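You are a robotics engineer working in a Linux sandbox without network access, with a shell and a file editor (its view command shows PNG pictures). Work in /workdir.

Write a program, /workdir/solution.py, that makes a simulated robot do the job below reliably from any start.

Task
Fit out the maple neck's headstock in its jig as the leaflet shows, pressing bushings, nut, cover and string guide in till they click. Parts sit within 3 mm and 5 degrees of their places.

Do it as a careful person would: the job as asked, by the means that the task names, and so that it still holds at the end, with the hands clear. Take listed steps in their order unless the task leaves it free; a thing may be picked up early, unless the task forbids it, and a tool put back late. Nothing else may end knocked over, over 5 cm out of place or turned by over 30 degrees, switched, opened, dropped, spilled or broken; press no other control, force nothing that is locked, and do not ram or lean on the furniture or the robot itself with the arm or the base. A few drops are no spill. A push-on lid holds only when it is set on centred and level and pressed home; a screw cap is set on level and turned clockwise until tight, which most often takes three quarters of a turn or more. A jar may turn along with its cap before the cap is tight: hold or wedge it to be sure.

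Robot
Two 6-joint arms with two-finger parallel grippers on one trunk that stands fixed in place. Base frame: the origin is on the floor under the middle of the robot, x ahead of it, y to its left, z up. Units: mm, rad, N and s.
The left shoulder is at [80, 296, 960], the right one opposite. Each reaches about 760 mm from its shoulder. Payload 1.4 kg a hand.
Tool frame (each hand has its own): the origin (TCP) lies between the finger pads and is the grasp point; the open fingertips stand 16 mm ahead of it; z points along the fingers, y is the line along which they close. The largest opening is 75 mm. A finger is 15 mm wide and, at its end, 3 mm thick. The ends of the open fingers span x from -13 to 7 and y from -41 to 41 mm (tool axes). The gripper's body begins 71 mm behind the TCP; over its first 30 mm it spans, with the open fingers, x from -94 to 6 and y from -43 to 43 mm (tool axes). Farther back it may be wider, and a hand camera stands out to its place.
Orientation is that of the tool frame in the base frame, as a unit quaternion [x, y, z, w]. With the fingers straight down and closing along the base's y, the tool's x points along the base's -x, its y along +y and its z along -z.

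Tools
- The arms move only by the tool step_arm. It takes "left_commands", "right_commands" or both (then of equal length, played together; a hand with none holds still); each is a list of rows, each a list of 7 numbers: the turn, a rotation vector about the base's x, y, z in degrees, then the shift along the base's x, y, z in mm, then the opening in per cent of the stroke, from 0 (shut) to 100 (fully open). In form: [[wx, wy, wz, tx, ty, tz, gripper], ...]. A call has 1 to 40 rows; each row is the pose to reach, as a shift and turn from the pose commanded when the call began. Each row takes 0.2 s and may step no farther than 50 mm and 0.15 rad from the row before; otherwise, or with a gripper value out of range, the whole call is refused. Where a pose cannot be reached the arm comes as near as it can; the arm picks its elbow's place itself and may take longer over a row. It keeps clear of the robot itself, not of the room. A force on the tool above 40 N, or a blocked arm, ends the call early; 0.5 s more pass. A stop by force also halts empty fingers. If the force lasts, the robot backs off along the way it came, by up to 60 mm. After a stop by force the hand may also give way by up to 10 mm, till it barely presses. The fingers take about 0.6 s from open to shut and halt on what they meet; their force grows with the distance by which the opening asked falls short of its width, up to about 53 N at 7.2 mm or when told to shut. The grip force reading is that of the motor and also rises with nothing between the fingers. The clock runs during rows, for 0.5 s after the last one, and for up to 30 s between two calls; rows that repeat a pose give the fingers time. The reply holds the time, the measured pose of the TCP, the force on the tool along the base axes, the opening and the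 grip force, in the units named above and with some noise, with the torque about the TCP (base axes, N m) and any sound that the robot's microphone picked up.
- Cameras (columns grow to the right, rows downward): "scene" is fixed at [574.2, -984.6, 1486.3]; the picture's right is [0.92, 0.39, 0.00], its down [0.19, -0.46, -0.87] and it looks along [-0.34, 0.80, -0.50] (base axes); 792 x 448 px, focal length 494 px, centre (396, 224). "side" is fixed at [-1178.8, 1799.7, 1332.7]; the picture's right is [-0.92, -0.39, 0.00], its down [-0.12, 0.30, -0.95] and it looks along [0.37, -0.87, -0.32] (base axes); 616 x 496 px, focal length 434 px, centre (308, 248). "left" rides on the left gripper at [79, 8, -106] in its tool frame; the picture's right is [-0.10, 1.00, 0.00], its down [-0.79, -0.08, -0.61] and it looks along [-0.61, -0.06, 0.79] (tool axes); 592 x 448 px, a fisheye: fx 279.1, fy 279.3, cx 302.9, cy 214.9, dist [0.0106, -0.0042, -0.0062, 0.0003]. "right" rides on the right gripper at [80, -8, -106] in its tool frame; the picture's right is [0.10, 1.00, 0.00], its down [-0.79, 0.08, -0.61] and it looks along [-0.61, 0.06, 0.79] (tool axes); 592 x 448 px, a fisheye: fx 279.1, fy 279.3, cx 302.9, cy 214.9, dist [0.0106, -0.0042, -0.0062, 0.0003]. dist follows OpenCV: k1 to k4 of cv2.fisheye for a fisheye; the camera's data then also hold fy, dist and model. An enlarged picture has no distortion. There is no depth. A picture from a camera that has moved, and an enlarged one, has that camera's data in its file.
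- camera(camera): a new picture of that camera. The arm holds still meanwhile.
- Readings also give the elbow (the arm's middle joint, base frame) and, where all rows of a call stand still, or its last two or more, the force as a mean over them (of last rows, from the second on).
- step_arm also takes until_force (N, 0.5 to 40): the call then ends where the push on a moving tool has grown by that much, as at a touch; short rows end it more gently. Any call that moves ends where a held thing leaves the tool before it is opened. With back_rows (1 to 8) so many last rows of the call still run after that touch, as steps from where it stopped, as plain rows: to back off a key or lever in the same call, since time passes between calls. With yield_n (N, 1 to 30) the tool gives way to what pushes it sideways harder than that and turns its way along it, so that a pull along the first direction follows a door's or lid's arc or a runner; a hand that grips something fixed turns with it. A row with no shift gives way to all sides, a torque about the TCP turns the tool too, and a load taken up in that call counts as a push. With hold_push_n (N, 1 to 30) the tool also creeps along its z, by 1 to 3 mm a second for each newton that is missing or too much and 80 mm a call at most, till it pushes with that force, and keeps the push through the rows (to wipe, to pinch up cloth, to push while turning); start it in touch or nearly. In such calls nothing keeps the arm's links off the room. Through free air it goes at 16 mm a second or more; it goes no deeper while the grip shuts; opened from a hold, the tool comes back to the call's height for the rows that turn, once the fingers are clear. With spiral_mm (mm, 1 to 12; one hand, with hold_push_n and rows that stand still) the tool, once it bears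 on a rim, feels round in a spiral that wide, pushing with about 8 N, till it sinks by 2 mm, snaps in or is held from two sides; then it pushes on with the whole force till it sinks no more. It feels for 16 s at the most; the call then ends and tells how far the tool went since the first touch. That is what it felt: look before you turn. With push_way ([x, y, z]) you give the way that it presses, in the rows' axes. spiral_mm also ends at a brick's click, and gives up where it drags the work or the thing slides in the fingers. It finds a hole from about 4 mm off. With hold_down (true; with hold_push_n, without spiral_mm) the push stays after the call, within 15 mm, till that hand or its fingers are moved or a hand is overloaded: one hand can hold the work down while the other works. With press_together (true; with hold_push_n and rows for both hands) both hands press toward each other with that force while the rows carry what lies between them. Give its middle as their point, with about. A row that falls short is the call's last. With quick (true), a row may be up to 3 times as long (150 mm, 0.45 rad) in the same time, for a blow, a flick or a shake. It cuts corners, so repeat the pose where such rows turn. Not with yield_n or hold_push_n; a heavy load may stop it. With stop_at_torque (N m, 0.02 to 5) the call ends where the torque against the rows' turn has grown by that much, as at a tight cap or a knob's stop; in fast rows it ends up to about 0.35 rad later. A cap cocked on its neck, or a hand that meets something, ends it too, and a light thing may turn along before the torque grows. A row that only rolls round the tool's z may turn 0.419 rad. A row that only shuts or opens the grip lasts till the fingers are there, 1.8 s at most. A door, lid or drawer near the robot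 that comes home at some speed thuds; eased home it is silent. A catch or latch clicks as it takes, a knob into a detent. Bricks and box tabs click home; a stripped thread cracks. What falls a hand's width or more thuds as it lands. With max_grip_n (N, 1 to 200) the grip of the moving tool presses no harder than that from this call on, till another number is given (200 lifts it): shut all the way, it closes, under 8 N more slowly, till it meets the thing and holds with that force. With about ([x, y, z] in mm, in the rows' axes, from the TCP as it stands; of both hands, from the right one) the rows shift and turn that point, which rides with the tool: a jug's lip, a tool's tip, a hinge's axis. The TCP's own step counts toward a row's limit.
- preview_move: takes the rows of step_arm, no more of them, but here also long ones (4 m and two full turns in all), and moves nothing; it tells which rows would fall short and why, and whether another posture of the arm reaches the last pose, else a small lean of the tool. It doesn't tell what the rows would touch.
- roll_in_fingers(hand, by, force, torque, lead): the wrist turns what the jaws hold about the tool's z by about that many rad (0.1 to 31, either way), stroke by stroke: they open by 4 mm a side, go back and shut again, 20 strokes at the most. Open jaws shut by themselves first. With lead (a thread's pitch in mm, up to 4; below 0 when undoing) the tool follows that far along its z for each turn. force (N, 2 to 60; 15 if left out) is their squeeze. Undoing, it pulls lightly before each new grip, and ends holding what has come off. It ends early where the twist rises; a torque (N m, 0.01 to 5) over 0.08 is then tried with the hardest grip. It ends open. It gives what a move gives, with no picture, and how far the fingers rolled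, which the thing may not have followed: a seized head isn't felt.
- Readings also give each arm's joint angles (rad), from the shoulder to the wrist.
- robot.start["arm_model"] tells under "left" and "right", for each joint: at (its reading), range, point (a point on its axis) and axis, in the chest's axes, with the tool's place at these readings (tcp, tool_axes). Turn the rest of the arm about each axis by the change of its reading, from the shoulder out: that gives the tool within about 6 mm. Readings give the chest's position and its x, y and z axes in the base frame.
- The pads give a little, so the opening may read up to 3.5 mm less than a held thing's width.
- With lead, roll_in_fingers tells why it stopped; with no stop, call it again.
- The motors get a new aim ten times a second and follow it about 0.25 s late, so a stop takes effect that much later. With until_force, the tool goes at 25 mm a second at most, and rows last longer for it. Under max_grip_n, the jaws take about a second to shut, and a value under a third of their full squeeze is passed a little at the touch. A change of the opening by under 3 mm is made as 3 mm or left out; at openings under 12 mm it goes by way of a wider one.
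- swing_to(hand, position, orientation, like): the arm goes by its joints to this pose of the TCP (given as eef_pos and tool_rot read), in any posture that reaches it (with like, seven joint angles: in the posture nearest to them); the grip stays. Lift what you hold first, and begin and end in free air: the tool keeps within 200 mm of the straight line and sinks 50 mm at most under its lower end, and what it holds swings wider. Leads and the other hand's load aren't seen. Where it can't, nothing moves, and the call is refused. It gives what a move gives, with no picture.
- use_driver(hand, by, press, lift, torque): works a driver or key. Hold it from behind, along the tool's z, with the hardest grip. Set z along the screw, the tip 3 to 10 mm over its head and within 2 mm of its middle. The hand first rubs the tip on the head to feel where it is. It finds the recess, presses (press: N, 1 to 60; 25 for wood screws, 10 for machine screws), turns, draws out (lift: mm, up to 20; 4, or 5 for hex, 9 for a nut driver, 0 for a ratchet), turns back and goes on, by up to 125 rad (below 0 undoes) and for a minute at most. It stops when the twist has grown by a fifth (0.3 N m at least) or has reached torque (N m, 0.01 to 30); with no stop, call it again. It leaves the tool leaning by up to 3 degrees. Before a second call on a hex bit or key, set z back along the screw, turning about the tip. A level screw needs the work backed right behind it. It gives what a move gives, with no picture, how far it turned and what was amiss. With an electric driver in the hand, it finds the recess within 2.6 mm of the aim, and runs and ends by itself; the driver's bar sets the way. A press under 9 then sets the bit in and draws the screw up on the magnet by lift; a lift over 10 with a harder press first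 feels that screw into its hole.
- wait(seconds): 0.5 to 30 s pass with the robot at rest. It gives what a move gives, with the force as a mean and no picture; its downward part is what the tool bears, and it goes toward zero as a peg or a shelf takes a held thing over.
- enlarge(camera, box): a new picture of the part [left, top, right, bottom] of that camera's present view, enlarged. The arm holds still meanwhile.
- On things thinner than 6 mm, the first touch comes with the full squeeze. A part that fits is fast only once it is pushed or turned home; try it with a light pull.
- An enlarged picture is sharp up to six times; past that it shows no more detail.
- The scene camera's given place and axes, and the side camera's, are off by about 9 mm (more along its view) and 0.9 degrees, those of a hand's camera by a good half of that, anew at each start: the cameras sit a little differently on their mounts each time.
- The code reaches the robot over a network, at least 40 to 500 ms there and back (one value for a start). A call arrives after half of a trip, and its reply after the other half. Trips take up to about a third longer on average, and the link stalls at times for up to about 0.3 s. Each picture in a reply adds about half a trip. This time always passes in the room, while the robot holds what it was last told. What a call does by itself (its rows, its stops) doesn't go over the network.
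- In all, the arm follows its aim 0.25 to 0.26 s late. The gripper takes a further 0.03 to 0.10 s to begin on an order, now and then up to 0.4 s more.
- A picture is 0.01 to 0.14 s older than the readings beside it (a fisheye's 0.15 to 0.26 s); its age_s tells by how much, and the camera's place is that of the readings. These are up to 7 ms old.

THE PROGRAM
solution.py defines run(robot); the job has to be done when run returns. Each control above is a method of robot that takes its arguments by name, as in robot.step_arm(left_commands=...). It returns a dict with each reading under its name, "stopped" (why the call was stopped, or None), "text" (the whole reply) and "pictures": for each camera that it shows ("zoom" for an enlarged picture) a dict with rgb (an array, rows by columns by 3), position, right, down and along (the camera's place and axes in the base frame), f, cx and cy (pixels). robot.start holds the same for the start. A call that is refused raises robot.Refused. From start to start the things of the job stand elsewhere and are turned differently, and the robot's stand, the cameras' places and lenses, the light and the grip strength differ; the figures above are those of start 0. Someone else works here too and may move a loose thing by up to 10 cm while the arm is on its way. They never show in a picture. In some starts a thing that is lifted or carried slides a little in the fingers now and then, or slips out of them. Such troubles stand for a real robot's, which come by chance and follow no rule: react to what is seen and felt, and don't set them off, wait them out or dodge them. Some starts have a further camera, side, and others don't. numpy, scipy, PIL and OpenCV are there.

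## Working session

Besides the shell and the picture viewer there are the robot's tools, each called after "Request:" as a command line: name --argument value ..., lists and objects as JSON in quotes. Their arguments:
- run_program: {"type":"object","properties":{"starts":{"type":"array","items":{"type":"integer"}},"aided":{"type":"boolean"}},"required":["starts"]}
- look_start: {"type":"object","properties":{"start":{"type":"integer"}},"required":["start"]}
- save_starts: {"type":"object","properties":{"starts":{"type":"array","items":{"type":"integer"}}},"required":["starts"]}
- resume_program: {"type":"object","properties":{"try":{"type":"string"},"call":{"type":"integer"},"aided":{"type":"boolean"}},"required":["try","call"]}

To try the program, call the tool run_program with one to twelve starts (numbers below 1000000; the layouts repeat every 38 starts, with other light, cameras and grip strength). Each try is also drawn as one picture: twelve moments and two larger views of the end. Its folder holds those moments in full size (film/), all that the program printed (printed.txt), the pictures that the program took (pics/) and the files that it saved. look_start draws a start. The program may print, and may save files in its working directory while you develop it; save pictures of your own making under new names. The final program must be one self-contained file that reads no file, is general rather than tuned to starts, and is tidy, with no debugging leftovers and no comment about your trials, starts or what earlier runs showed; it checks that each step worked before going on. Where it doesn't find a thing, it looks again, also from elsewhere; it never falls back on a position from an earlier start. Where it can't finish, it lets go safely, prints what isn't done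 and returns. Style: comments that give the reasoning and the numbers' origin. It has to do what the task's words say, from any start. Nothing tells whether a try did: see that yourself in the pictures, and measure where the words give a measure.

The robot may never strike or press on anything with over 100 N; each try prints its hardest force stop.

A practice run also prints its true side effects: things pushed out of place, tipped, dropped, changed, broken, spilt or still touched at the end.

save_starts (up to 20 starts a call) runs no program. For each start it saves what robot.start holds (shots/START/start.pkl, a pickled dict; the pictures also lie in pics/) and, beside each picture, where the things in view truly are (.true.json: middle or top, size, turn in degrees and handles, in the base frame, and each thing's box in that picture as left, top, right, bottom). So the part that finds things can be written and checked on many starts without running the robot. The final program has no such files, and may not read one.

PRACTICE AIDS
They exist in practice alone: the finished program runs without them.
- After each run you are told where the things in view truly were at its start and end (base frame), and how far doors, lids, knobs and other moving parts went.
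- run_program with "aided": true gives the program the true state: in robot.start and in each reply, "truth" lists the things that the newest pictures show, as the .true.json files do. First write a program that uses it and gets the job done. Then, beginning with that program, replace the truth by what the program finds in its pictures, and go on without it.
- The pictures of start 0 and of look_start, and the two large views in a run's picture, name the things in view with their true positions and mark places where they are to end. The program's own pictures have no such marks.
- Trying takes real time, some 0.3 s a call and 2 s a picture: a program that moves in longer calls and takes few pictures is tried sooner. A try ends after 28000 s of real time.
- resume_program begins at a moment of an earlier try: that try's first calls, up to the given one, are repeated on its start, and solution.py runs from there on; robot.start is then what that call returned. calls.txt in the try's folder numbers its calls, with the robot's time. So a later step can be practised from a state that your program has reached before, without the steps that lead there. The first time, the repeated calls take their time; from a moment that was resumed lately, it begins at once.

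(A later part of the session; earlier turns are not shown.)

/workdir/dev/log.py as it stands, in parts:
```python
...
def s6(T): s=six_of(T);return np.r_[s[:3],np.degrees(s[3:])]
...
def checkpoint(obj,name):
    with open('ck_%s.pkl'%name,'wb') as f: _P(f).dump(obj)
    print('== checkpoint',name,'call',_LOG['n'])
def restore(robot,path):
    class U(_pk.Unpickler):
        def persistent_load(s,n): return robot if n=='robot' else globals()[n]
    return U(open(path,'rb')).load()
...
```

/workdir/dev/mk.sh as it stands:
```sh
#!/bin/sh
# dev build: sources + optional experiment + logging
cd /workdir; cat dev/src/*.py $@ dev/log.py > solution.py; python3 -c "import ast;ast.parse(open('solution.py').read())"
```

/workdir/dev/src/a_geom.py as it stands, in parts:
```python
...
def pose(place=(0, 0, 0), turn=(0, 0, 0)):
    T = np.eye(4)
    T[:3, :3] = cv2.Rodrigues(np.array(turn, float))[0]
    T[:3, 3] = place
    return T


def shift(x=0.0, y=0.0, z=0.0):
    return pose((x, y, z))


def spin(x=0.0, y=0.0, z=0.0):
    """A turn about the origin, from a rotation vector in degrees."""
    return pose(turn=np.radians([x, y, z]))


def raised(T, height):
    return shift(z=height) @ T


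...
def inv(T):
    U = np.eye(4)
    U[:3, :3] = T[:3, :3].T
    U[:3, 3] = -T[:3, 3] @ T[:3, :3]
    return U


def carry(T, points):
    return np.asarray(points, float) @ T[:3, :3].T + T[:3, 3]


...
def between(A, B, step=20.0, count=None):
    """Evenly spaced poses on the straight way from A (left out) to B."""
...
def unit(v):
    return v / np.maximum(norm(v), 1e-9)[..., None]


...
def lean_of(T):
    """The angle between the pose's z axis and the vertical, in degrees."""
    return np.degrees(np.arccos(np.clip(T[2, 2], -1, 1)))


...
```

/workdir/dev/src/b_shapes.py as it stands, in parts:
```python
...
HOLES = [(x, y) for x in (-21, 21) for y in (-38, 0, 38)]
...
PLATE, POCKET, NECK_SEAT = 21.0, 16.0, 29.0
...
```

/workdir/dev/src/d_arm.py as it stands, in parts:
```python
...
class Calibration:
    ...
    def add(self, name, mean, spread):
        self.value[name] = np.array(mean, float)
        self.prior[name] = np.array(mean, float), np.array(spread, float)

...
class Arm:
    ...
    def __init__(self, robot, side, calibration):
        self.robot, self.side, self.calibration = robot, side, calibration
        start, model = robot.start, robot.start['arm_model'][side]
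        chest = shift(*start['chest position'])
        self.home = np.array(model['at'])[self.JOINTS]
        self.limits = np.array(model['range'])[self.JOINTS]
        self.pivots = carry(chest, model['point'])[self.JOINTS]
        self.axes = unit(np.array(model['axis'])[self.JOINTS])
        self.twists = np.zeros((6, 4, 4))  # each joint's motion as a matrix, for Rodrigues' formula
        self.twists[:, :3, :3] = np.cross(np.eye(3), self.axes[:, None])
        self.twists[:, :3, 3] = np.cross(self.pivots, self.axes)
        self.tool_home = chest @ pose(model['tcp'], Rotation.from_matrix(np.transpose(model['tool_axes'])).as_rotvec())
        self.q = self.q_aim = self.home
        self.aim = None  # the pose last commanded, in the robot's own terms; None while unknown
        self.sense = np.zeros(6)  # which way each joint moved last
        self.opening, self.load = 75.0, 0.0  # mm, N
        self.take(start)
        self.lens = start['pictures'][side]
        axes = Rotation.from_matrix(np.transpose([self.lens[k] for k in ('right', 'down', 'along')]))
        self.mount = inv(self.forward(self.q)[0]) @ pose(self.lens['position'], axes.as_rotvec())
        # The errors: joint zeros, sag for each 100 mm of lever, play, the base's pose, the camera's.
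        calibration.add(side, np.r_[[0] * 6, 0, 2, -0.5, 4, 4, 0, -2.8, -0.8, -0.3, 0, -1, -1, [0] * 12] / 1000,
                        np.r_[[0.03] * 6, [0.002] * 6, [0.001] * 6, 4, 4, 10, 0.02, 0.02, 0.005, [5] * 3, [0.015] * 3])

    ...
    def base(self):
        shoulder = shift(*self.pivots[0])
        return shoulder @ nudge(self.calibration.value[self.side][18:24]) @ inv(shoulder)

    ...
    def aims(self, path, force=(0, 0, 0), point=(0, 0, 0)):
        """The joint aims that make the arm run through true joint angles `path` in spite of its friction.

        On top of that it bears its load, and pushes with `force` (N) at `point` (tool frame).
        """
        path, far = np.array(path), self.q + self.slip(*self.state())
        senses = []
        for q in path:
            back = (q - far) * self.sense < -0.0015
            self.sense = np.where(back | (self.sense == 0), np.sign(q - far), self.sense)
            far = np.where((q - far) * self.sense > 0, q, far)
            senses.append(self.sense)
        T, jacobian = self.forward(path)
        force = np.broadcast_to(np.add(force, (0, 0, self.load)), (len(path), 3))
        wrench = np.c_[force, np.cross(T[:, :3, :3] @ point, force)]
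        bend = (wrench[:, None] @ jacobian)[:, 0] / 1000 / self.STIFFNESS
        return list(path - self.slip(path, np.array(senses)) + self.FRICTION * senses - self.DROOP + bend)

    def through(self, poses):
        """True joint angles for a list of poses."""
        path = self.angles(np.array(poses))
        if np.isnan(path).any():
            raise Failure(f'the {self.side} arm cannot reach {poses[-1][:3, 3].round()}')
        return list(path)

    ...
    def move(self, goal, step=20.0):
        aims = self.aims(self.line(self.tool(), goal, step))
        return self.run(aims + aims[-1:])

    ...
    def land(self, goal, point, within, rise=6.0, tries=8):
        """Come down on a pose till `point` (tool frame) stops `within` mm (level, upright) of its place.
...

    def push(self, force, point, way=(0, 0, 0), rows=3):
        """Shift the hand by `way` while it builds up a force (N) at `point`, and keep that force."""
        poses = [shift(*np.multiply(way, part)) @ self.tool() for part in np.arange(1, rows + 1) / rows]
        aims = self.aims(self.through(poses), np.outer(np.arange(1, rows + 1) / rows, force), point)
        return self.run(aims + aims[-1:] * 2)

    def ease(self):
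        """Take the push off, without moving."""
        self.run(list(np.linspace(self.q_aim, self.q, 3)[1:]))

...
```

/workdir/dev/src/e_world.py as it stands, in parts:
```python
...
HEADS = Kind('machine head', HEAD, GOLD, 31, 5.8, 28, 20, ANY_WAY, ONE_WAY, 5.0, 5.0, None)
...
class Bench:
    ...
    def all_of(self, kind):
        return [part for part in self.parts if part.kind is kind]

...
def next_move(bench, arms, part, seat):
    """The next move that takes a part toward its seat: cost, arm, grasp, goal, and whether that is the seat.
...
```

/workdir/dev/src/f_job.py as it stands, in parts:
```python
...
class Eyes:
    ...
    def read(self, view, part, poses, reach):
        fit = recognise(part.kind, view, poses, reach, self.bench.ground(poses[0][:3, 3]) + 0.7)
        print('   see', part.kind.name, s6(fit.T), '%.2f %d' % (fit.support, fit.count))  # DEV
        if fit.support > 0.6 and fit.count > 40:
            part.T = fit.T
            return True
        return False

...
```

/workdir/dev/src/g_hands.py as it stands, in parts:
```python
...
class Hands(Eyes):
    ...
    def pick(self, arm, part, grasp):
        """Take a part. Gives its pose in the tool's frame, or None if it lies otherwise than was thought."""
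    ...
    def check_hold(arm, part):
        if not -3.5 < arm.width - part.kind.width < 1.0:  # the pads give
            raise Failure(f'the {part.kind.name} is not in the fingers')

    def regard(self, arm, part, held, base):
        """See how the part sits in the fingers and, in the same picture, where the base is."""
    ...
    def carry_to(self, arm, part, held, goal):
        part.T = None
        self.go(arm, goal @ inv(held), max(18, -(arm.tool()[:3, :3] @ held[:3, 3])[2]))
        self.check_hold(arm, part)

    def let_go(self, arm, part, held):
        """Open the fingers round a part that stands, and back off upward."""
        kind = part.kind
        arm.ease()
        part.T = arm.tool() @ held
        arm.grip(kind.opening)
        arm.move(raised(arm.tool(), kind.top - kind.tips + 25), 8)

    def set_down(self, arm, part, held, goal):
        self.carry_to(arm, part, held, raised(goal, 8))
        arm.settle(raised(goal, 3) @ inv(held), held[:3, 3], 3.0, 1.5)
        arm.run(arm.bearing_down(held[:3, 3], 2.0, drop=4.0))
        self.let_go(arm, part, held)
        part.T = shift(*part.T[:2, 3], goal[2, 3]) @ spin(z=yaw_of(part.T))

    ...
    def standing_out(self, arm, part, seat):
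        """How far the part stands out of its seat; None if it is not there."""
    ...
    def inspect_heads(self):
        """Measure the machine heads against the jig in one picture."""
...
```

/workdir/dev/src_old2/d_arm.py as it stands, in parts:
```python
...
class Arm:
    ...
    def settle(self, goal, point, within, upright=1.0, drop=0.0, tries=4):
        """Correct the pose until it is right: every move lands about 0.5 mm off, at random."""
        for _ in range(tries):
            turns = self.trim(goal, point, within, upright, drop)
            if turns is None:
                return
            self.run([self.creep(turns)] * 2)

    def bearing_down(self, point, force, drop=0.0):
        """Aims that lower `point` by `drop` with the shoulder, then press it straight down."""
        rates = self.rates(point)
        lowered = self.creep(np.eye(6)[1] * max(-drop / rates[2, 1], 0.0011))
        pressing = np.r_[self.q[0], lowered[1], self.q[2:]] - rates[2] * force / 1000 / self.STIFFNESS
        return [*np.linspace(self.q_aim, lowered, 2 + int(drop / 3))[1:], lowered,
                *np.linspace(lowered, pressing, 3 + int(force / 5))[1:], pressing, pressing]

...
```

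```bash
cd /workdir; cat dev/src/g_hands.py dev/src/h_neck.py; cat dev/x6.py dev/x9.py; cat dev/lib.py
```

```text
# --------------------------------------------------------------------------- handling

class Hands(Eyes):
    """Picks parts up and puts them down."""

    def pick(self, arm, part, grasp):
        """Take a part. Gives its pose in the tool's frame, or None if it lies otherwise than was thought."""
        kind, thought = part.kind, part.T
        arm.opening = kind.opening
        self.go(arm, raised(part.T @ grasp, kind.top - kind.tips + 25))
        if not self.examine(arm, part, turned(part.T, part.T[:3, 3], [0] if kind.round else (0, -8, 8)), 10):
            part.T = None
            raise Failure(f'the {kind.name} is no longer where it was')
        moved = gap(thought, part.T)
        if norm(moved[:3]) > 4 or norm(moved[3:]) > 0.1:
            return None
        goal, point = part.T @ grasp, carry(inv(grasp), (0, 0, kind.height))
        above = raised(goal, kind.top - kind.tips + 3)
        arm.move(above, 12)
        arm.settle(above, point, 1.2, 2.0)
        arm.move(goal, 6)
        arm.settle(goal, point, 0.9, 0.6)
        miss = carry(inv(arm.tool()) @ goal, point) - point
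        arm.grip(0)
        print('   grip', miss, arm.width)  # DEV
        self.check_hold(arm, part)
        arm.move(raised(arm.tool(), 12), 4)
        return shift(miss[0], 0, miss[2]) @ inv(grasp)  # closing has centred it between the fingers

    @staticmethod
    def check_hold(arm, part):
        if not -3.5 < arm.width - part.kind.width < 1.0:  # the pads give
            raise Failure(f'the {part.kind.name} is not in the fingers')

    def regard(self, arm, part, held, base):
        """See how the part sits in the fingers and, in the same picture, where the base is."""
        kind = part.kind
        view = self.bench.mask(arm.look(around(carry(arm.tool() @ held, (0, 0, kind.height / 2)), 45)), part)
        frame = view.tool @ shift(*carry(held, (0, 0, kind.height)))
        fit = Fit(kind.shape, [view], view.tool @ held, (1.5, 0.4, 0.7, 0.02, 0.06, 0.06), 2.0, frame=frame)
        print('   held', s6(inv(view.tool @ held) @ fit.T), '%.2f %d' % (fit.support, fit.count))  # DEV
        if fit.support > 0.5:
            held = inv(view.tool) @ fit.T
        view.cover(kind.shape, view.tool @ held)
        local = Fit(base.shape, [view], base.T, (1.5, 1.5, 0.4, 0.004, 0.004, 0.005), 1.5)
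        print('   base', s6(inv(base.T) @ local.T), '%.2f %d' % (local.support, local.count))  # DEV
        return held, local.T if local.support > 0.5 else base.T

    def carry_to(self, arm, part, held, goal):
        part.T = None
        self.go(arm, goal @ inv(held), max(18, -(arm.tool()[:3, :3] @ held[:3, 3])[2]))
        self.check_hold(arm, part)

    def let_go(self, arm, part, held):
        """Open the fingers round a part that stands, and back off upward."""
        kind = part.kind
        arm.ease()
        part.T = arm.tool() @ held
        arm.grip(kind.opening)
        arm.move(raised(arm.tool(), kind.top - kind.tips + 25), 8)

    def set_down(self, arm, part, held, goal):
        self.carry_to(arm, part, held, raised(goal, 8))
        arm.settle(raised(goal, 3) @ inv(held), held[:3, 3], 3.0, 1.5)
        arm.run(arm.bearing_down(held[:3, 3], 2.0, drop=4.0))
        self.let_go(arm, part, held)
        part.T = shift(*part.T[:2, 3], goal[2, 3]) @ spin(z=yaw_of(part.T))

    def insert(self, arm, part, held, base, goal):
        kind = part.kind
        seat = inv(base.T) @ goal
        self.carry_to(arm, part, held, raised(goal, kind.over + 8))
        held, local = self.regard(arm, part, held, base)
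        goal, point = local @ seat, held[:3, 3]
        if kind.over > kind.entry:
            arm.settle(raised(goal, kind.over + 3) @ inv(held), point, 0.5, 2.0)
        for offset in [(0, 0), (0, 0), *ring(0, 0, 0, 0.9, 6)[:, :2]]:
            rim = shift(*offset, kind.entry) @ goal @ inv(held)
            arm.move(raised(rim, 3), 5)
            arm.settle(rim, point, 0.3, 1.5, drop=3.0)
            before = s6(inv(goal) @ arm.tool() @ held)  # DEV
            arm.run(arm.bearing_down(point, 4.0, drop=3.0 + kind.entry))
            self.check_hold(arm, part)
            height = (inv(goal) @ arm.tool() @ held)[2, 3]
            print('   tap', np.array(offset), before, s6(inv(goal) @ arm.tool() @ held), arm.reply['right_mean force'])  # DEV
            if height < kind.entry - 2.5:
                break
        self.let_go(arm, part, held)

    def standing_out(self, arm, part, seat):
        """How far the part stands out of its seat; None if it is not there."""
        kind = part.kind
        view = self.bench.mask(arm.look(around(seat[:3, 3] + (0, 0, kind.height / 2), 45)), part)
        floor = seat[2, 3] + kind.entry + 0.7
        fits = [Fit(kind.shape, [view], raised(seat, z), (0.5, 0.5, 3, 0.03, 0.03, 0.001 if kind.round else 0.04), 2.0, floor)
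                for z in np.arange(0, kind.entry + 2, 2.5)]
        fit = max(fits, key=lambda fit: fit.support)
        print('   seated', s6(inv(seat) @ fit.T), '%.2f %d' % (fit.support, fit.count))  # DEV
        if fit.support > 0.55:
            part.T = fit.T
            return fit.T[2, 3] - seat[2, 3]

    def inspect_heads(self):
        """Measure the machine heads against the jig in one picture."""
        bench, arm = self.bench, self.right
        middle = carry(bench.jig.T, (0, 0, PLATE))
        self.go(arm, vantage(arm, middle, 70, 10))
        picture = arm.look(around(middle, 75))
        local = Fit(JIG, [bench.mask(picture)], bench.jig.T, (2, 2, 0.5, 0.003, 0.003, 0.005), 2.5)
        print('jig', s6(inv(bench.jig.T) @ local.T), local.support, local.count)  # DEV
        picture.T = bench.jig.T @ inv(local.T) @ picture.T
        for head in bench.all_of(HEADS):
            picture.uncover()
            fit = Fit(HEAD, [bench.mask(picture, head)], head.T, (1, 1, 0.5, 0.02, 0.02, 0.03), 2.0, BENCH + PLATE + 0.7)
            print('head', s6(inv(bench.jig.T) @ fit.T), '%.2f %d' % (fit.support, fit.count))  # DEV
            head.T = fit.T

# --------------------------------------------------------------------------- carrying the neck

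NECK_OPENING = 62.0


def neck_grip(bench, arm, places, side, ends):
    """The best grip (tool pose in the neck's frame) across the neck, at one of the places along it.

    It must serve at both `ends` of the move. A far jig is reached only with the fingers slanting
    outward: leaning, which the neck's round back suits, or tilted along it and skewed.
    """
    grid = np.array(list(itertools.product(places, range(-10, 36, 5), (0, 8, 16), range(0, 21, 5))))
    grips = np.array([shift(y=y) @ pinch(20, max(8, 2.5 + 31 * np.sin(np.radians(lean))), tilt, side * (90 - skew), -side * lean)
                      for y, tilt, skew, lean in grid])
    room = np.min([arm.room(raised(T, up) @ grips) for T in ends for up in (0, CRUISE - T[2, 3])], 0)
    tools = np.array([T @ grips for T in ends])
    points = hand_points(NECK_OPENING) @ np.swapaxes(tools[..., :3, :3], -1, -2) + tools[..., None, :3, 3]
    clear = bench.clearance(points, bench.neck).min((0, 2))
    cost = (3 * np.maximum(0, 1 - room / 0.3) ** 2 + 3 * np.maximum(0, 1 - clear) ** 2
            + (((grid - (places[0], 0, 0, 0)) / (150, 50, 14, 20)) ** 2).sum(1))
    if cost.min() > 20:
        raise Failure(f'the {arm.side} arm has no grip on the neck')
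    print('neck grip', arm.side, grid[cost.argmin()], cost.min(), room[cost.argmin()], clear[cost.argmin()])  # DEV
    return grips[cost.argmin()]


class NeckCarry:
    """Both hands take the neck from the bench to the jig."""

    POSTS = POCKET + HEADS.top - NECK_SEAT  # how far above its seat the neck meets the posts

    def __init__(self, eyes):
        self.eyes, self.bench, self.arms = eyes, eyes.bench, eyes.arms
        heads = [head.T for head in self.bench.all_of(HEADS)]
        self.seat = raised(self.bench.jig.T, NECK_SEAT)
        self.seat[:2, 3] = np.mean([carry(T, (0, 0, 30)) for T in heads], 0)[:2]
        # With the neck over the jig, only the buttons show beside it.
        self.buttons = Shape([Solid(carry(inv(self.seat) @ T, HEAD.solids[-1].points), WHITE) for T in heads], step=0.5)
        self.held = {}  # the neck's pose in each tool's frame
        self.bias = np.zeros((2, 3))  # what each hand's aim has been found to need

    def see(self, arm, T, spread, reach):
        view = hide_fingers(arm.look(around(carry(arm.tool(), (25, 0, 0)), 90)))
        fit = Fit(NECK, [view], T, spread, reach, frame=shift(*view.tool[:3, 3]))
        print('   neck', arm.side, s6(inv(view.tool) @ fit.T @ inv(T) @ view.tool), '%.2f %d' % (fit.support, fit.count))  # DEV
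        return view, fit

    def take(self):
        bench, ends = self.bench, (self.bench.neck.T, self.seat)
        grips = {arm: neck_grip(bench, arm, places, side, ends)
                 for arm, places, side in zip(self.arms, ((135, 120, 160), (470, 440, 400)), (1, -1))}
        self.eyes.busy = list(self.arms)
        for arm in self.arms:
            arm.opening = NECK_OPENING
            arm.travel(raised(bench.neck.T @ grips[arm], 40), CRUISE + 30)
        for arm in self.arms:
            view, fit = self.see(arm, bench.neck.T, (2, 2, 1, 0.005, 0.005, 0.01), 3.0)
            arm.land(fit.T @ grips[arm], (0, 0, 0), (1.5, 1.2))
            self.held[arm] = inv(arm.tool()) @ fit.T
        for arm in self.arms:
            arm.opening = 0
        run_arms({arm: [arm.q_aim] for arm in self.arms})
        print([arm.width for arm in self.arms])  # DEV
        for arm in self.arms:
            self.regard(arm)

    def regard(self, arm):
        view, fit = self.see(arm, arm.tool() @ self.held[arm], (2, 2, 2, 0.03, 0.05, 0.03), 3.0)
        self.held[arm] = inv(view.tool) @ fit.T
        return view

    def goals(self, T):
        return [shift(*bias) @ T @ inv(self.held[arm]) for arm, bias in zip(self.arms, self.bias)]

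    def bring(self, way, step):
        """Carry the neck through a list of poses."""
        plans = {arm: [arm.tool()] for arm in self.arms}
        for T in way:
            count = max(len(between(plans[arm][-1], goal, step)) for arm, goal in zip(self.arms, self.goals(T)))
            for arm, goal in zip(self.arms, self.goals(T)):
                plans[arm] += between(plans[arm][-1], goal, count=count)
        run_arms({arm: arm.aims(arm.through(poses[1:] + poses[-1:])) for arm, poses in plans.items()})

    def misses(self, height):
        """How far the headstock and the left hand are from their places with the neck at `height` over its seat."""
        right, left = self.arms
        view = self.regard(right)
        neck = view.tool @ self.held[right]
        view.cover(HEADSTOCK_BODY, neck)
        fit = Fit(self.buttons, [view], self.seat, (2, 2, 1, 0.002, 0.002, 0.003), 4.0)
        seat = fit.T if fit.support > 0.6 and fit.count > 20 else self.seat
        head = (raised(seat, height) - neck)[:3, 3]
        heel = (raised(self.seat, height) @ inv(self.held[left]) - left.tool())[:3, 3]
        heel[1] = head[1]
        print('   miss', height, head, heel, 'buttons', s6(inv(self.seat) @ fit.T), '%.2f %d' % (fit.support, fit.count))  # DEV
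        return np.array([head, heel])

    def settle(self, height, within, rise=6.0, tries=12):
        for count in range(1, tries + 1):
            self.bring([raised(self.seat, height + rise)] * 2 + [raised(self.seat, height + 3)], 4)
            for arm, goal in list(zip(self.arms, self.goals(raised(self.seat, height))))[::-1]:
                arm.glide(goal)
            miss = self.misses(height)
            if norm(miss[0, :2]) < within and abs(miss[0, 2]) < 2 and abs(miss[1, 0]) < 1.5:
                return miss
            self.bias += miss * [[0.75], [1]] / (0.7 + 0.5 * count)
        return miss

def run(robot):
    e=Hands(robot);e.calibrate();e.survey();b=e.bench
    print('jig',s6(e.bench.jig.T),'rack in jig',s6(inv(e.bench.jig.T)@e.bench.rack.T))
    checkpoint(e,'survey')
    for x,y in HOLES[::-1]:
        seat=b.jig.T@shift(x,y,POCKET)@spin(z=0 if x>0 else 180)
        loose=[p for p in b.all_of(HEADS) if not p.done and p.T is not None]
        part=min(loose,key=lambda p:next_move(b,e.arms,p,seat)[0])
        for k in range(4):
            cost,arm,grasp,goal,last=next_move(b,e.arms,part,seat)
            print('move',s6(part.T),'cost %.2f'%cost,arm.side,s6(goal),last,'tilt %.0f'%lean_of(grasp@spin(y=180)))
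            held=e.pick(arm,part,grasp)
            if held is None: continue
            if last:
                e.insert(arm,part,held,b.jig,goal);e.standing_out(arm,part,seat);part.done=True;break
            e.set_down(arm,part,held,goal)
    checkpoint(e,'heads')

def run(robot):
    e=restore(robot,'/workdir/runs/024_start5/ck_heads.pkl');b=e.bench
    e.busy=[e.right]
    for a in e.arms: a.load=0
    e.inspect_heads()
    c=NeckCarry(e);c.take();N=b.neck.T
    for a in e.arms: a.load=2.5
    c.bring([raised(N,15)],5)
    c.bring([raised(N,70),raised(N,70),raised(c.seat,41)],20);c.regard(e.left)
    c.bias+=0.6*c.misses(41)
    c.settle(c.POSTS+4,0.8)
    for h in (-1,-4):
        e.right.glide(c.goals(raised(c.seat,c.POSTS+h))[0]);m=c.misses(c.POSTS+h)
    if m[0,2]<-4: return
    c.bring([raised(c.seat,16)],3);c.misses(16)
    c.settle(3,0.7,5)
    for a in e.arms: a.load=0
    for a,g in zip(e.arms,c.goals(c.seat)): a.glide(g)
    c.misses(0)
    for a in e.arms: a.opening=NECK_OPENING
    run_arms({a:[a.q_aim] for a in e.arms})
    for a in e.arms: a.move(raised(a.tool(),50),10)
    b.neck=Thing(NECK,c.seat)
    e.go(e.right,vantage(e.right,carry(c.seat,(0,20,14)),70,10))
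    v=b.mask(e.right.look(around(carry(c.seat,(0,20,14)),70)))
    f=Fit(NECK,[v],c.seat,(3,3,1,.01,.01,.02),3.0);print(s6(inv(c.seat)@f.T),f.support)
    b.neck.T=f.T
    checkpoint(e,'neck')
import sys,glob,pickle,os,json,time
from PIL import Image,ImageDraw
for _f in sorted(glob.glob('/workdir/dev/src/*.py')): exec(compile(open(_f).read(),_f,'exec'))
np.set_printoptions(precision=2,suppress=True,linewidth=170)
def overlay(view,items,text='',floor=-1e9,out=None):
    a=np.array(view.lens['rgb']);a=np.where(view.clear[...,None]>0,a,(a*0.6+[0,0,70]).astype('u1'))
    im=Image.fromarray(a.astype('u1'));d=ImageDraw.Draw(im)
    for k,(sh,T) in enumerate(items):
        for u in view.edges(sh,T,floor)[2]: d.rectangle([u[0],u[1],u[0]+1,u[1]+1],fill=['red','lime','cyan','magenta'][k%4])
    d.text((3,3),text,fill='red')
    return im
def sheet(ims,cols,out='v/a.png',scale=1):
    w=max(i.width for i in ims);h=max(i.height for i in ims);M=Image.new('RGB',(w*cols,h*((len(ims)+cols-1)//cols)))
    for k,i in enumerate(ims): M.paste(i,(k%cols*w,k//cols*h))
    if scale!=1: M=M.resize((int(M.width*scale),int(M.height*scale)),Image.LANCZOS)
    M.save(out)
def sfm_views():
    st,V,X=pickle.load(open('/workdir/dev/sfm3.pkl','rb'));Q,t,s=pickle.load(open('/workdir/dev/align.pkl','rb'))
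    for v in V:
        T=np.eye(4);T[:3,3]=s*Q@v['P']+t;T[:3,:3]=Q@v['Rt'];v['T']=T
    return st,V
def camT(c):
    T=np.eye(4);T[:3,:3]=Rotation.from_matrix(np.array([c['right'],c['down'],c['along']]).T).as_matrix();T[:3,3]=c['position'];return T
def show6(T): s=six_of(T);return np.r_[s[:3],np.degrees(s[3:])]
from scipy.optimize import least_squares
from scipy.spatial import cKDTree
def measure(build,p0,views,fixed=(),reaches=(1.5,1,.6,.4,.3),floor=-1e9,quiet=False,sig=None):
    """build(p) -> list of (shape,T) or per-view list via callable; refines parameters"""
    names=[k for k in p0 if k not in fixed];x=np.array([p0[k] for k in names],float);x00=x.copy()
    P=lambda x:type('P',(),{**p0,**dict(zip(names,x))})
    def contours(x):
        items=build(P(x));out=[]
        for i,v in enumerate(views):
            it=items(i) if callable(items) else items
            e=[(v.edges(sh,T,floor),T) for sh,T in it]
            out.append((np.vstack([a[2] for a,T in e]),np.vstack([a[3] for a,T in e]),np.vstack([a[1] for a,T in e]),np.concatenate([v.lens['f']/carry(inv(v.T)@T,a[0])[:,2] for a,T in e])))
        return out
    for rg in reaches:
        M=[]
        for v,(px,n,tone,sc) in zip(views,contours(x)):
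            if len(px)<3: M.append(None);continue
            d,s=find_edges(v,px,n,tone,np.maximum(rg*sc,2));ok=s>0.06
            M.append((px[ok]+d[ok,None]*n[ok],px[ok],n[ok],sc[ok]))
        def res(x):
            r=[]
            for m,(px,n,tone,sc) in zip(M,contours(x)):
                if m is None or not len(m[0]): continue
                j=cKDTree(np.c_[px,n*8]).query(np.c_[m[1],m[2]*8])[1]
                nn=unit(n[j]+m[2]);r.append(((m[0]-px[j])*nn).sum(1)/m[3]*np.minimum(1,m[3]/5))
            return np.concatenate(r)
        r0=res(x);J=np.array([np.clip((res(x+0.05*e)-res(x-0.05*e))/0.1,-30,30) for e in np.eye(len(x))]).T;dx=np.zeros(len(x))
        for _ in range(10):
            w=1/(1+((r0+J@dx)/(rg/3))**2)**2;H=J.T@(J*w[:,None])+0.05*np.eye(len(x));dx=-np.linalg.solve(H,J.T@(r0*w)+0.05*(x-x00))
        x=x+dx
    sd=np.sqrt(np.diag(np.linalg.inv(H)))*0.15
    if not quiet: print(len(r0),'pts med %.3f'%np.median(np.abs(r0+J@dx)),' '.join('%s=%.2f%s'%(k,v,'(%.1f)'%s if s>0.1 else '') for k,v,s in zip(names,x,sd)))
    return P(x)
def crop(view,items,P,mm,out=440,floor=-1e9,text=''):
    u=view.project(np.array(P,float));h=mm*view.lens['f']/norm(view.T[:3,3]-P)
    im=Image.fromarray(view.lens['rgb']).transform((out,out),Image.EXTENT,(u[0]-h+.5,u[1]-h+.5,u[0]+h+.5,u[1]+h+.5),Image.BICUBIC);d=ImageDraw.Draw(im)
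    for k,(sh,T) in enumerate(items):
        for q in (view.edges(sh,T,floor)[2]-u+h)*out/2/h: d.rectangle([q[0]-.5,q[1]-.5,q[0]+.5,q[1]+.5],fill=['red','lime','cyan','magenta'][k%4])
    d.text((2,2),text,fill='red');return im
class Run:
    def __init__(s,n):
        s.dir=n if os.path.isdir(str(n)) else sorted(glob.glob('/workdir/runs/%03d_*'%int(n)))[0]
        s.log=pickle.load(open(s.dir+'/log.pkl','rb'))
        fs=[f for f in sorted(glob.glob(s.dir+'/pics/*.png'),key=lambda f:int(os.path.basename(f).split('_')[0])) if not os.path.basename(f).startswith('000_')]
        s.info={v['n']:v for v in s.log['views']};s.files={}
        k=max(0,len(fs)-len(s.log['views']))
        for v in s.log['views']:
            if k<len(fs): s.files[v['n']]=fs[k];k+=1
    def view(s,n,hide=None):
        v=s.info[n];w=View(dict(v['lens'],rgb=np.array(Image.open(s.files[n]).convert('RGB'))),v['T']);w.tool=v['tool'];w.width=v['width'];w.n=n;w.side=v['side'];w.state=v['state']
        if hide is not None: hide_fingers(w,hide)
        return w
    def fits(s,lo=0,hi=1e9): return [f for f in s.log['notes'] if f['kind']=='fit' and lo<=f['views'][-1]<=hi]
    def show(s,lo,hi,cols=4,scale=.75,hide=1.5,out='v/a.png'):
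        ims=[]
        for n in s.info:
            if lo<=n<=hi:
                fs=[f for f in s.fits(n,n) if f['shape']!='?']
                best={}
                for f in fs: best[f['shape'],tuple((f['T'][:2,3]/15).round())]=f
                ims.append(overlay(s.view(n,hide),[(globals()[f['shape']],f['T']) for f in best.values()],'%d '%n+' '.join('%s %.2f/%d'%(f['shape'],f['support'],f['count']) for f in best.values())))
        sheet(ims,cols,out,scale)
def load_ck(path):
    G=globals()
    class U(pickle.Unpickler):
        def persistent_load(s,n): return None if n=='robot' else G[n]
        def find_class(s,m,n):
            if m in('<run_path>','solution','__main__'):
                o=G[n.split('.')[0]]
                for a in n.split('.')[1:]: o=getattr(o,a)
                return o
            return super().find_class(m,n)
    return U(open(path,'rb')).load()
```

View /workdir/start0/pics/000_scene.png

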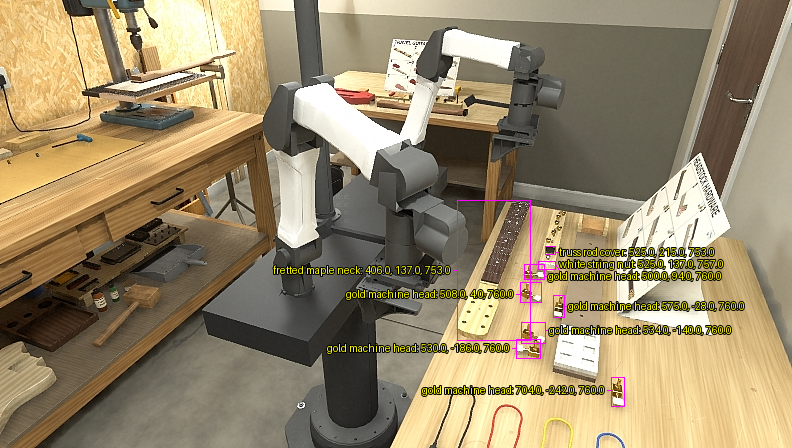

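```bash
cd /workdir; ls runs | tail -15; grep -E "^move|tap|seated|held|base|grip" runs/024_start5/printed.txt | cut -c1-200 | head -90
```

```text
018_start5
019_start5
020_start5
021_start5
022_start5
023_start0
023_start5
024_start0
024_start5
025_start5
026_start5
027_start5
028_start5
029_start5
030_start5
move [ 389.03 -119.33  739.97   -0.12    0.18   28.94] cost 0.03 right [ 547.97 -204.33  755.95   -0.02   -0.04    1.09] True tilt 10
   grip [0.22 0.36 0.42] 4.6
   held [ 0.53 -0.19 -0.23 -0.15 -0.37 -0.46] 0.96 94
   base [-0.28 -1.06 -1.13 -0.04  0.24 -0.1 ] 0.97 203
   tap [0 0] [-0.69  0.39  7.24 -0.45  0.06  0.31] [-0.51  1.88  1.68 -0.52  0.52  0.47] [1.75, -0.01, 6.99]
   seated [ 0.11 -0.48  1.    0.08  0.01  0.5 ] 0.87 185
move [ 385.17 -251.13  739.97    0.01    0.08    5.  ] cost 0.03 right [ 548.69 -242.33  755.97   -0.02   -0.04    1.09] True tilt 10
   grip [ 0.22 -1.4  -0.05] 4.6
   held [ 0.65 -0.18 -0.19 -0.07 -0.56 -0.9 ] 0.99 92
   base [ 0.17  0.17 -0.25  0.05  0.07 -0.07] 0.97 192
   tap [0 0] [ 0.89  0.28  7.17  0.19 -0.43  0.22] [-0.62 -0.25 -0.06  0.16 -0.16  0.17] [-2.75, -0.24, 5.81]
   seated [ 0.07  0.07  0.63  0.1  -0.17  0.04] 0.85 179
move [ 445.46 -335.76  739.98   -0.2    -0.04   73.56] cost 0.10 right [ 549.41 -280.32  755.98   -0.02   -0.04    1.09] True tilt 10
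   grip [ 1.44  0.95 -0.05] 4.6
   held [ 0.59 -0.63 -0.12  0.39  0.72  0.65] 0.85 158
   base [ 0.22  0.48 -0.38  0.22  0.03  0.09] 0.96 79
   tap [0 0] [-1.06  0.98  5.53 -0.27  0.16  0.22] [-1.65  2.37  4.16 -0.12  0.61  0.34] [-2.64, -0.08, 7.64]
   tap [0 0] [-1.42  2.21  5.13 -0.21 -0.42 -0.41] [-2.29  1.04  4.23 -0.45  0.07 -0.48] [-1.08, 0.04, 8.21]
   tap [0.9 0. ] [ 0.09 -0.6   5.22 -0.06 -0.15 -0.21] [-0.55  1.03 -0.5  -0.22  0.21  0.01] [0.57, 0.07, 6.17]
   seated [ 0.05  0.21 -0.02 -0.08 -0.14 -0.53] 0.84 184
move [ 463.84   -6.96  740.      0.29    0.09 -172.97] cost 0.04 right [ 505.98 -205.13  755.92    0.07   -0.03 -178.91] True tilt 10
   grip [-0.61  0.23  0.24] 4.6
   held [-0.6   0.05  0.37  0.21  0.93 -1.01] 0.94 178
   base [ 0.36  0.18  0.24 -0.02 -0.02 -0.02] 0.98 131
   tap [0 0] [ 0.59 -1.14  6.93  0.23 -0.26  0.29] [ 1.39 -1.32  4.7   0.35 -0.65  0.42] [1.81, 0.13, 8.14]
   tap [0 0] [-0.51 -1.24  6.55 -0.4  -0.24 -0.11] [-0.42 -0.79  4.74 -0.17 -0.5  -0.26] [-4.28, -0.78, 7.5]
   tap [0.9 0. ] [-2.72 -0.3   7.55 -0.7   0.41  0.03] [ 1.   -0.55  0.11 -0.75 -0.44  0.04] [-3.76, -0.83, 5.12]
   seated [-0.52  0.96 -0.22 -0.06 -0.36  0.15] 0.96 185
move [ 396.69 -165.86  739.97    0.02    0.02 -103.99] cost 0.04 right [ 506.7  -243.12  755.93    0.07   -0.03 -178.91] True tilt 5
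   grip [-0.1   0.09 -0.4 ] 4.6
   held [ 0.38 -0.17 -0.11  0.3  -0.11  0.09] 0.85 181
   base [ 0.74  0.2  -0.5   0.03  0.    0.05] 0.94 161
   tap [0 0] [-0.05 -1.61  7.87  0.14  0.26 -0.31] [ 1.1  -1.24  0.33 -0.02 -0.3  -0.5 ] [-6.51, -0.56, 5.61]
   seated [-0.2  -0.07  0.03  0.   -0.34 -0.64] 0.96 182
move [465.55 -97.16 739.96   0.13  -0.01 -75.3 ] cost 0.07 right [ 507.42 -281.12  755.95    0.07   -0.03 -178.91] True tilt 5
   grip [-0.51 -0.45  0.36] 4.6
   held [-0.57  0.59  0.06  0.36  0.4   0.47] 0.88 183
   base [ 0.49  0.54 -0.2   0.06 -0.08  0.07] 0.92 61
   tap [0 0] [-1.14 -0.09  8.03 -0.12  0.91 -0.24] [ 1.13 -3.43  4.55 -0.23  0.33 -0.04] [-3.86, 0.35, 7.33]
   tap [0 0] [-0.64  2.54  9.81  0.29 -0.5  -0.24] [ 1.72  2.99  4.95  0.32 -1.27 -0.29] [-1.48, 0.38, 6.28]
   tap [0.9 0. ] [-1.03  0.53  8.15  0.99  0.54 -0.16] [ 0.31 -0.36 -0.31  1.22 -0.16 -0.06] [0.17, -0.15, 7.18]
   seated [-0.26  0.41  0.35 -0.16 -0.28 -0.44] 0.95 188
```

```bash
cd /workdir; ls runs/024_start5 runs/024_start5/film; tail -30 runs/024_start5/calls.txt | cut -c1-200; cat shots/5/pics/000_right.true.json | head -c 1500
```

```text
runs/024_start5:
calls.txt
ck_heads.pkl
ck_survey.pkl
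film
film.png
log.pkl
pics
printed.txt
solution.py

runs/024_start5/film:
00_0s.png
01_20s.png
02_52s.png
03_73s.png
04_95s.png
05_113s.png
06_144s.png
07_172s.png
08_205s.png
09_241s.png
10_299s.png
11_337s.png
207 298.6 s enlarge
208 299.9 s step_arm
209 301.7 s step_arm
210 302.7 s step_arm
211 303.7 s step_arm
212 305.3 s step_arm
213 311.5 s step_arm
214 311.6 s enlarge
215 312.7 s step_arm
216 313.6 s step_arm
217 314.6 s step_arm
218 315.6 s step_arm
219 316.6 s step_arm
220 318.8 s step_arm
221 319.8 s step_arm
222 320.8 s step_arm
223 321.8 s step_arm
224 322.7 s step_arm
225 323.7 s step_arm
226 325.9 s step_arm
227 326.9 s step_arm
228 327.9 s step_arm
229 328.9 s step_arm
230 329.9 s step_arm
231 330.9 s step_arm
232 333.0 s step_arm
233 334.0 s step_arm
234 334.8 s step_arm
235 336.8 s step_arm
236 336.9 s enlarge
{"time_s": 0.0, "things": [{"name": "fretted maple neck", "centre": [307.0, 2.0, 753.0], "size": [646.0, 72.0, 27.0], "yaw": -90.0, "tilt": 0, "foot_top_z": [740.0, 767.0], "box": [126, 61, 571, 171]}, {"name": "gold machine head", "centre": [445.0, -334.0, 760.0], "size": [18.0, 48.0, 40.0], "yaw": -18.0, "tilt": 0, "foot_top_z": [740.0, 780.0], "box": [128, 164, 163, 189]}, {"name": "gold machine head", "centre": [453.0, -18.0, 760.0], "size": [18.0, 48.0, 40.0], "yaw": 96.0, "tilt": 0, "foot_top_z": [740.0, 780.0], "box": [350, 183, 368, 220]}, {"name": "gold machine head", "centre": [395.0, -259.0, 760.0], "size": [18.0, 48.0, 40.0], "yaw": -86.0, "tilt": 0, "foot_top_z": [740.0, 780.0], "box": [177, 129, 199, 166]}, {"name": "gold machine head", "centre": [392.0, -187.0, 760.0], "size": [18.0, 48.0, 40.0], "yaw": 165.0, "tilt": 0, "foot_top_z": [740.0, 780.0], "box": [223, 137, 261, 166]}, {"name": "gold machine head", "centre": [401.0, -122.0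, 760.0], "size": [18.0, 48.0, 40.0], "yaw": -62.0, "tilt": 0, "foot_top_z": [740.0, 780.0], "box": [278, 139, 304, 175]}, {"name": "gold machine head", "centre": [469.0, -120.0, 760.0], "size": [18.0, 48.0, 40.0], "yaw": -167.0, "tilt": 0, "foot_top_z": [740.0, 780.0], "box": [272, 192, 306, 215]}, {"name": "gold bushing", "centre": [430.0, 362.0, 757.0], "size": [14.0, 14.0, 11.0], "yaw": -78.0, "tilt": 0, "foot_top_z": [752.0, 763.0], "box": [536, 206, 542, 214]}, {"name": "gold bushing", "centre": [430.0, 326.0, 757.0], "size": 
```

```bash
cd /workdir; python3 - <<'E'
import re
p='dev/src/d_arm.py';s=open(p).read()
old=s[s.index("    def push(self"):s.index("    def ease(self")]
new='''    def push(self, goal, force, point, rows=4):
        """Move toward a pose while the force (N) at `point` (tool frame) changes to `force`, and keep it."""
        forces = np.linspace(self.force, force, rows + 1)[1:]
        aims = self.aims(self.through(between(self.tool(), goal, count=rows)), forces, point)
        return self.run(aims + aims[-1:])

'''
s=s.replace(old,new)
s=s.replace('''        force = np.broadcast_to(np.add(force, (0, 0, self.load)), (len(path), 3))
''','''        force = np.broadcast_to(force, (len(path), 3))
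        self.force, force = force[-1], force + (0, 0, self.load)
''')
s=s.replace("self.opening, self.load = 75.0, 0.0  # mm, N","self.opening, self.load, self.force = 75.0, 0.0, np.zeros(3)  # mm, N, N")
s=s.replace('''        self.run(list(np.linspace(self.q_aim, self.q, 3)[1:]))''','''        self.force = np.zeros(3)
        self.run(list(np.linspace(self.q_aim, self.q, 3)[1:]))''')
open(p,'w').write(s)

p='dev/src/g_hands.py';s=open(p).read()
s=s.replace('''        arm.settle(above, point, 1.2, 2.0)
        arm.move(goal, 6)
        arm.settle(goal, point, 0.9, 0.6)
''','''        arm.land(goal, point, (1.5, 0.9))
''')
s=s.replace('''        arm.settle(raised(goal, 3) @ inv(held), held[:3, 3], 3.0, 1.5)
        arm.run(arm.bearing_down(held[:3, 3], 2.0, drop=4.0))
''','''        arm.push(goal @ inv(held), (0, 0, -2), held[:3, 3])
''')
old=s[s.index("    def insert(self"):s.index("    def standing_out")]
new='''    def enter(self, arm, kind, held, goal, foot):
        """Bring a peg into its hole as one does by feel: tipped, so that `foot`, a point of its edge, is lowest.

        That point dips into the hole from some mm off and is slid against the hole's wall,
        which lines the peg up. Then the peg is set upright and sinks.
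        """
        way = goal[:3, :3] @ unit(np.sign(foot) * 1.0 if not kind.round else foot)
        point, rim, down = carry(held, foot), carry(goal, foot) + (0, 0, kind.entry), np.array([0, 0, -1.0])

        def tool(inside, depth, tip):
            turn = pose(turn=np.radians(tip) * np.cross(way, down)) @ shift(*-goal[:3, 3]) @ goal
            return shift(*rim - inside * way + depth * down) @ turn @ shift(*-foot) @ inv(held)

        def tell(name):  # DEV
            T = arm.tool() @ held  # DEV
            print('   %-6s' % name, carry(inv(goal) @ T, foot) - foot - (0, 0, kind.entry), s6(inv(goal) @ T)[3:])  # DEV

        arm.land(tool(kind.inside, -2, kind.tip), point, (kind.inside / 2, 2.0))
        tell('land')
        arm.push(tool(kind.inside, 1, kind.tip), P_DOWN * down, point)
        tell('touch')
        arm.push(tool(0, 2, kind.tip), P_DOWN * down + P_SIDE * way, point)
        tell('slide')
        arm.push(tool(0, 3, 0), (P_DOWN + 1) * down + P_SIDE * 0.6 * way, point, 5)
        tell('right')
        arm.push(tool(0, kind.entry, 0), 5 * down, point, 3)
        tell('sink')

    def insert(self, arm, part, held, base, goal):
        kind = part.kind
        seat = inv(base.T) @ goal
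        self.carry_to(arm, part, held, raised(goal, kind.over + 8))
        for attempt in range(6):
            held, local = self.regard(arm, part, held, base)
            goal = local @ seat
            self.enter(arm, kind, held, goal, np.array(kind.feet[attempt % len(kind.feet)], float))
            self.check_hold(arm, part)
            if (inv(goal) @ arm.tool() @ held)[2, 3] < kind.entry - 2.5:
                break
            arm.move(raised(goal, kind.over + 8) @ inv(held), 5)
        self.regard(arm, part, held, base)  # DEV
        self.let_go(arm, part, held)

'''
s=s.replace(old,new)
open(p,'w').write(s)
E
cat > dev/x10.py <<'E'

P_DOWN,P_SIDE=2.5,2.5
HEADS.feet=[(-10.8,8.8,0),(-10.8,-8.8,0)];HEADS.inside=3.5;HEADS.tip=8
def heads(e):
    b=e.bench
    for x,y in HOLES[::-1]:
        seat=b.jig.T@shift(x,y,POCKET)@spin(z=0 if x>0 else 180)
        loose=[p for p in b.all_of(HEADS) if not p.done and p.T is not None]
        part=min(loose,key=lambda p:next_move(b,e.arms,p,seat)[0])
        for k in range(4):
            cost,arm,grasp,goal,last=next_move(b,e.arms,part,seat)
            print('move',s6(part.T),'cost %.2f'%cost,arm.side,s6(goal),last,'tilt %.0f'%lean_of(grasp@spin(y=180)))
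            held=e.pick(arm,part,grasp)
            if held is None: continue
            if last:
                e.insert(arm,part,held,b.jig,goal);e.standing_out(arm,part,seat);part.done=True;break
            e.set_down(arm,part,held,goal)
    e.inspect_heads()
def run(robot):
    e=restore(robot,'/workdir/runs/024_start5/ck_survey.pkl');b=e.bench
    e.busy=[e.busy]
    for a in e.arms: a.load=0;a.force=np.zeros(3)
    heads(e)
    checkpoint(e,'heads')
E
sh dev/mk.sh dev/x10.py
```

```text
(no output)
```

Request:
resume_program --try "024_start5" --call 76 --aided true

```text
start 5: the program ran to its end; ended at 347 s after 145 calls; force stops 0; side effects: none; picture: runs/031_start5/film.png
truly, at the start (base frame, mm): fretted maple neck middle [307.0, 2.0, 753.0], turned -90.0 degrees; gold machine head middle [445.0, -334.0, 760.0], turned -18.0 degrees; gold machine head middle [453.0, -18.0, 760.0], turned 96.0 degrees; gold machine head middle [395.0, -259.0, 760.0], turned -86.0 degrees; gold machine head middle [392.0, -187.0, 760.0], turned 165.0 degrees; gold machine head middle [401.0, -122.0, 760.0], turned -62.0 degrees; gold machine head middle [469.0, -120.0, 760.0], turned -167.0 degrees; gold bushing middle [430.0, 362.0, 757.0], turned -78.0 degrees; gold bushing middle [430.0, 326.0, 757.0], turned -86.0 degrees; gold bushing middle [418.0, 292.0, 757.0], turned -94.0 degrees; gold bushing middle [418.0, 246.0, 757.0], turned -94.0 degrees; gold bushing middle [419.0, 209.0, 757.0], turned -96.0 degrees; gold bushing middle [415.0, 155.0, 757.0], turned -96.0 degrees; truss rod cover middle [425.0, 115.0, 753.0], turned -90.0 degrees; silver string guide middle [425.0, 73.0, 753.0], turned -90.0 degrees; white string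 nut middle [425.0, 37.0, 757.0], turned -90.0 degrees
truly, at the end (base frame, mm): fretted maple neck middle [307.0, 2.0, 753.0], turned -90.0 degrees; gold machine head middle [559.0, -291.0, 777.0], turned -90.0 degrees; gold machine head middle [491.0, -215.0, 777.0], turned 90.0 degrees; gold machine head middle [559.0, -253.0, 777.0], turned -90.0 degrees; gold machine head middle [491.0, -253.0, 777.0], turned 90.0 degrees; gold machine head middle [559.0, -214.0, 777.0], turned -90.0 degrees; gold machine head middle [491.0, -291.0, 777.0], turned 90.0 degrees; gold bushing middle [430.0, 362.0, 757.0], turned -78.0 degrees; gold bushing middle [430.0, 326.0, 757.0], turned -86.0 degrees; gold bushing middle [418.0, 292.0, 757.0], turned -94.0 degrees; gold bushing middle [418.0, 246.0, 757.0], turned -94.0 degrees; gold bushing middle [419.0, 209.0, 757.0], turned -96.0 degrees; gold bushing middle [415.0, 155.0, 757.0], turned -96.0 degrees; truss rod cover middle [425.0, 115.0, 753.0], turned -90.0 degrees; silver string guide middle [425.0, 73.0, 753.0], turned -90.0 degrees; white string nut middle [425.0, 37.0, 757.0], turned -90.0 degrees
6.7  -243.12  755.93    0.07   -0.03 -178.91] True tilt 5
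   see machine head [ 397.3  -167.18  739.93    0.07   -0.07 -103.98] 1.00 234
   land 4 [ 0.49 -0.14 -0.29] [ 1.41 -0.23  1.98]
   grip [-0.21 -0.45  0.31] 4.6
   held [-0.83  0.44 -0.16  0.37  0.87  0.22] 0.87 179
   base [0.2  0.01 0.42 0.21 0.05 0.07] 0.93 175
   land 1 [-1.09  0.97  1.29] [0. 0. 0.]
   land   [ 1.41 -1.5   0.71] [-5.58 -5.53 -0.26]
   touch  [ 1.66 -1.24 -2.65] [-5.21 -5.52 -0.1 ]
   slide  [-0.89 -0.02 -5.37] [-5.41 -5.47  0.07]
   right  [-0.83  1.57 -5.23] [ 0.09  0.1  -0.13]
   sink   [-0.72  0.37 -5.31] [0.01 0.38 0.03]
   held [-0.18 -0.63  1.32 -0.57  1.82  0.79] 0.86 178
   base [0.3  0.06 0.15 0.12 0.08 0.08] 0.95 140
   seated [-0.55  0.03  0.16  0.03 -0.4  -0.06] 0.97 182
move [465.55 -97.16 739.96   0.13  -0.01 -75.3 ] cost 0.07 right [ 507.42 -281.12  755.95    0.07   -0.03 -178.91] True tilt 5
   see machine head [465.64 -99.21 739.88   0.02   0.16 -75.71] 0.81 226
   land 8 [-0.66  0.85  1.96] [1.37 0.55 0.63]
   grip [-0.55  1.01 -1.92] 4.9
   held [-1.43  1.32 -2.09  2.78  2.41 -0.46] 0.76 180
   base [ 0.84  0.51  0.03  0.04 -0.13 -0.06] 0.95 57
   land 2 [1.42 0.73 0.2 ] [0.38 1.16 0.28]
   land   [ 3.89 -1.77  1.8 ] [-5.61 -5.89 -0.38]
   touch  [ 2.72 -1.26  1.04] [-5.41 -5.73 -0.21]
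   slide  [ 0.41  0.18 -2.53] [-5.79 -5.81 -0.15]
   right  [ 0.58  0.96 -1.77] [-0.01 -0.05 -0.36]
   sink   [ 1.32 -0.16 -2.31] [-0.15 -0.06 -0.04]
   held [-0.77  0.98 -2.16  2.13  1.26  0.83] 0.89 180
   base [ 0.58 -0.41  0.32 -0.02 -0.14 -0.07] 0.95 65
   land 6 [1.26 0.46 1.59] [0.49 0.24 1.02]
   land   [3.72 2.92 0.42] [ 5.68 -5.94  0.01]
   touch  [ 3.18  2.96 -1.34] [ 5.92 -5.67  0.02]
   slide  [-0.9  -1.37 -4.68] [ 5.29 -5.32 -0.35]
   right  [-0.54 -1.32 -4.14] [ 0.04  0.02 -0.16]
   sink   [-0.2  -1.33 -4.  ] [-0.08  0.31  0.14]
   held [-0.06  0.3  -0.16  0.87  0.15 -0.14] 0.96 182
   base [ 0.62  0.56  0.   -0.   -0.16  0.13] 0.95 64
   seated [-0.31  0.19  0.1  -0.05 -0.38 -0.02] 0.96 177
jig [ 0.71  0.29 -0.22  0.02  0.08 -0.05] 0.9752475247524752 202
head [ -20.78  -37.97   15.75   -0.47    0.02 -180.  ] 0.87 178
head [ -20.69   37.7    15.92   -0.4    -0.04 -179.89] 0.93 181
head [-20.74  -0.45  16.09   0.38   0.37 179.77] 0.88 193
head [20.34 38.39 16.49  0.66 -0.53  0.04] 0.74 176
head [ 19.98 -37.66  16.88  -0.07  -0.07  -0.09] 0.77 170
head [19.46 -0.2  17.45  0.27  0.05  0.78] 0.64 179
== checkpoint heads call 145
calls 145 pics 26 real 107 s cpu 13 s
```

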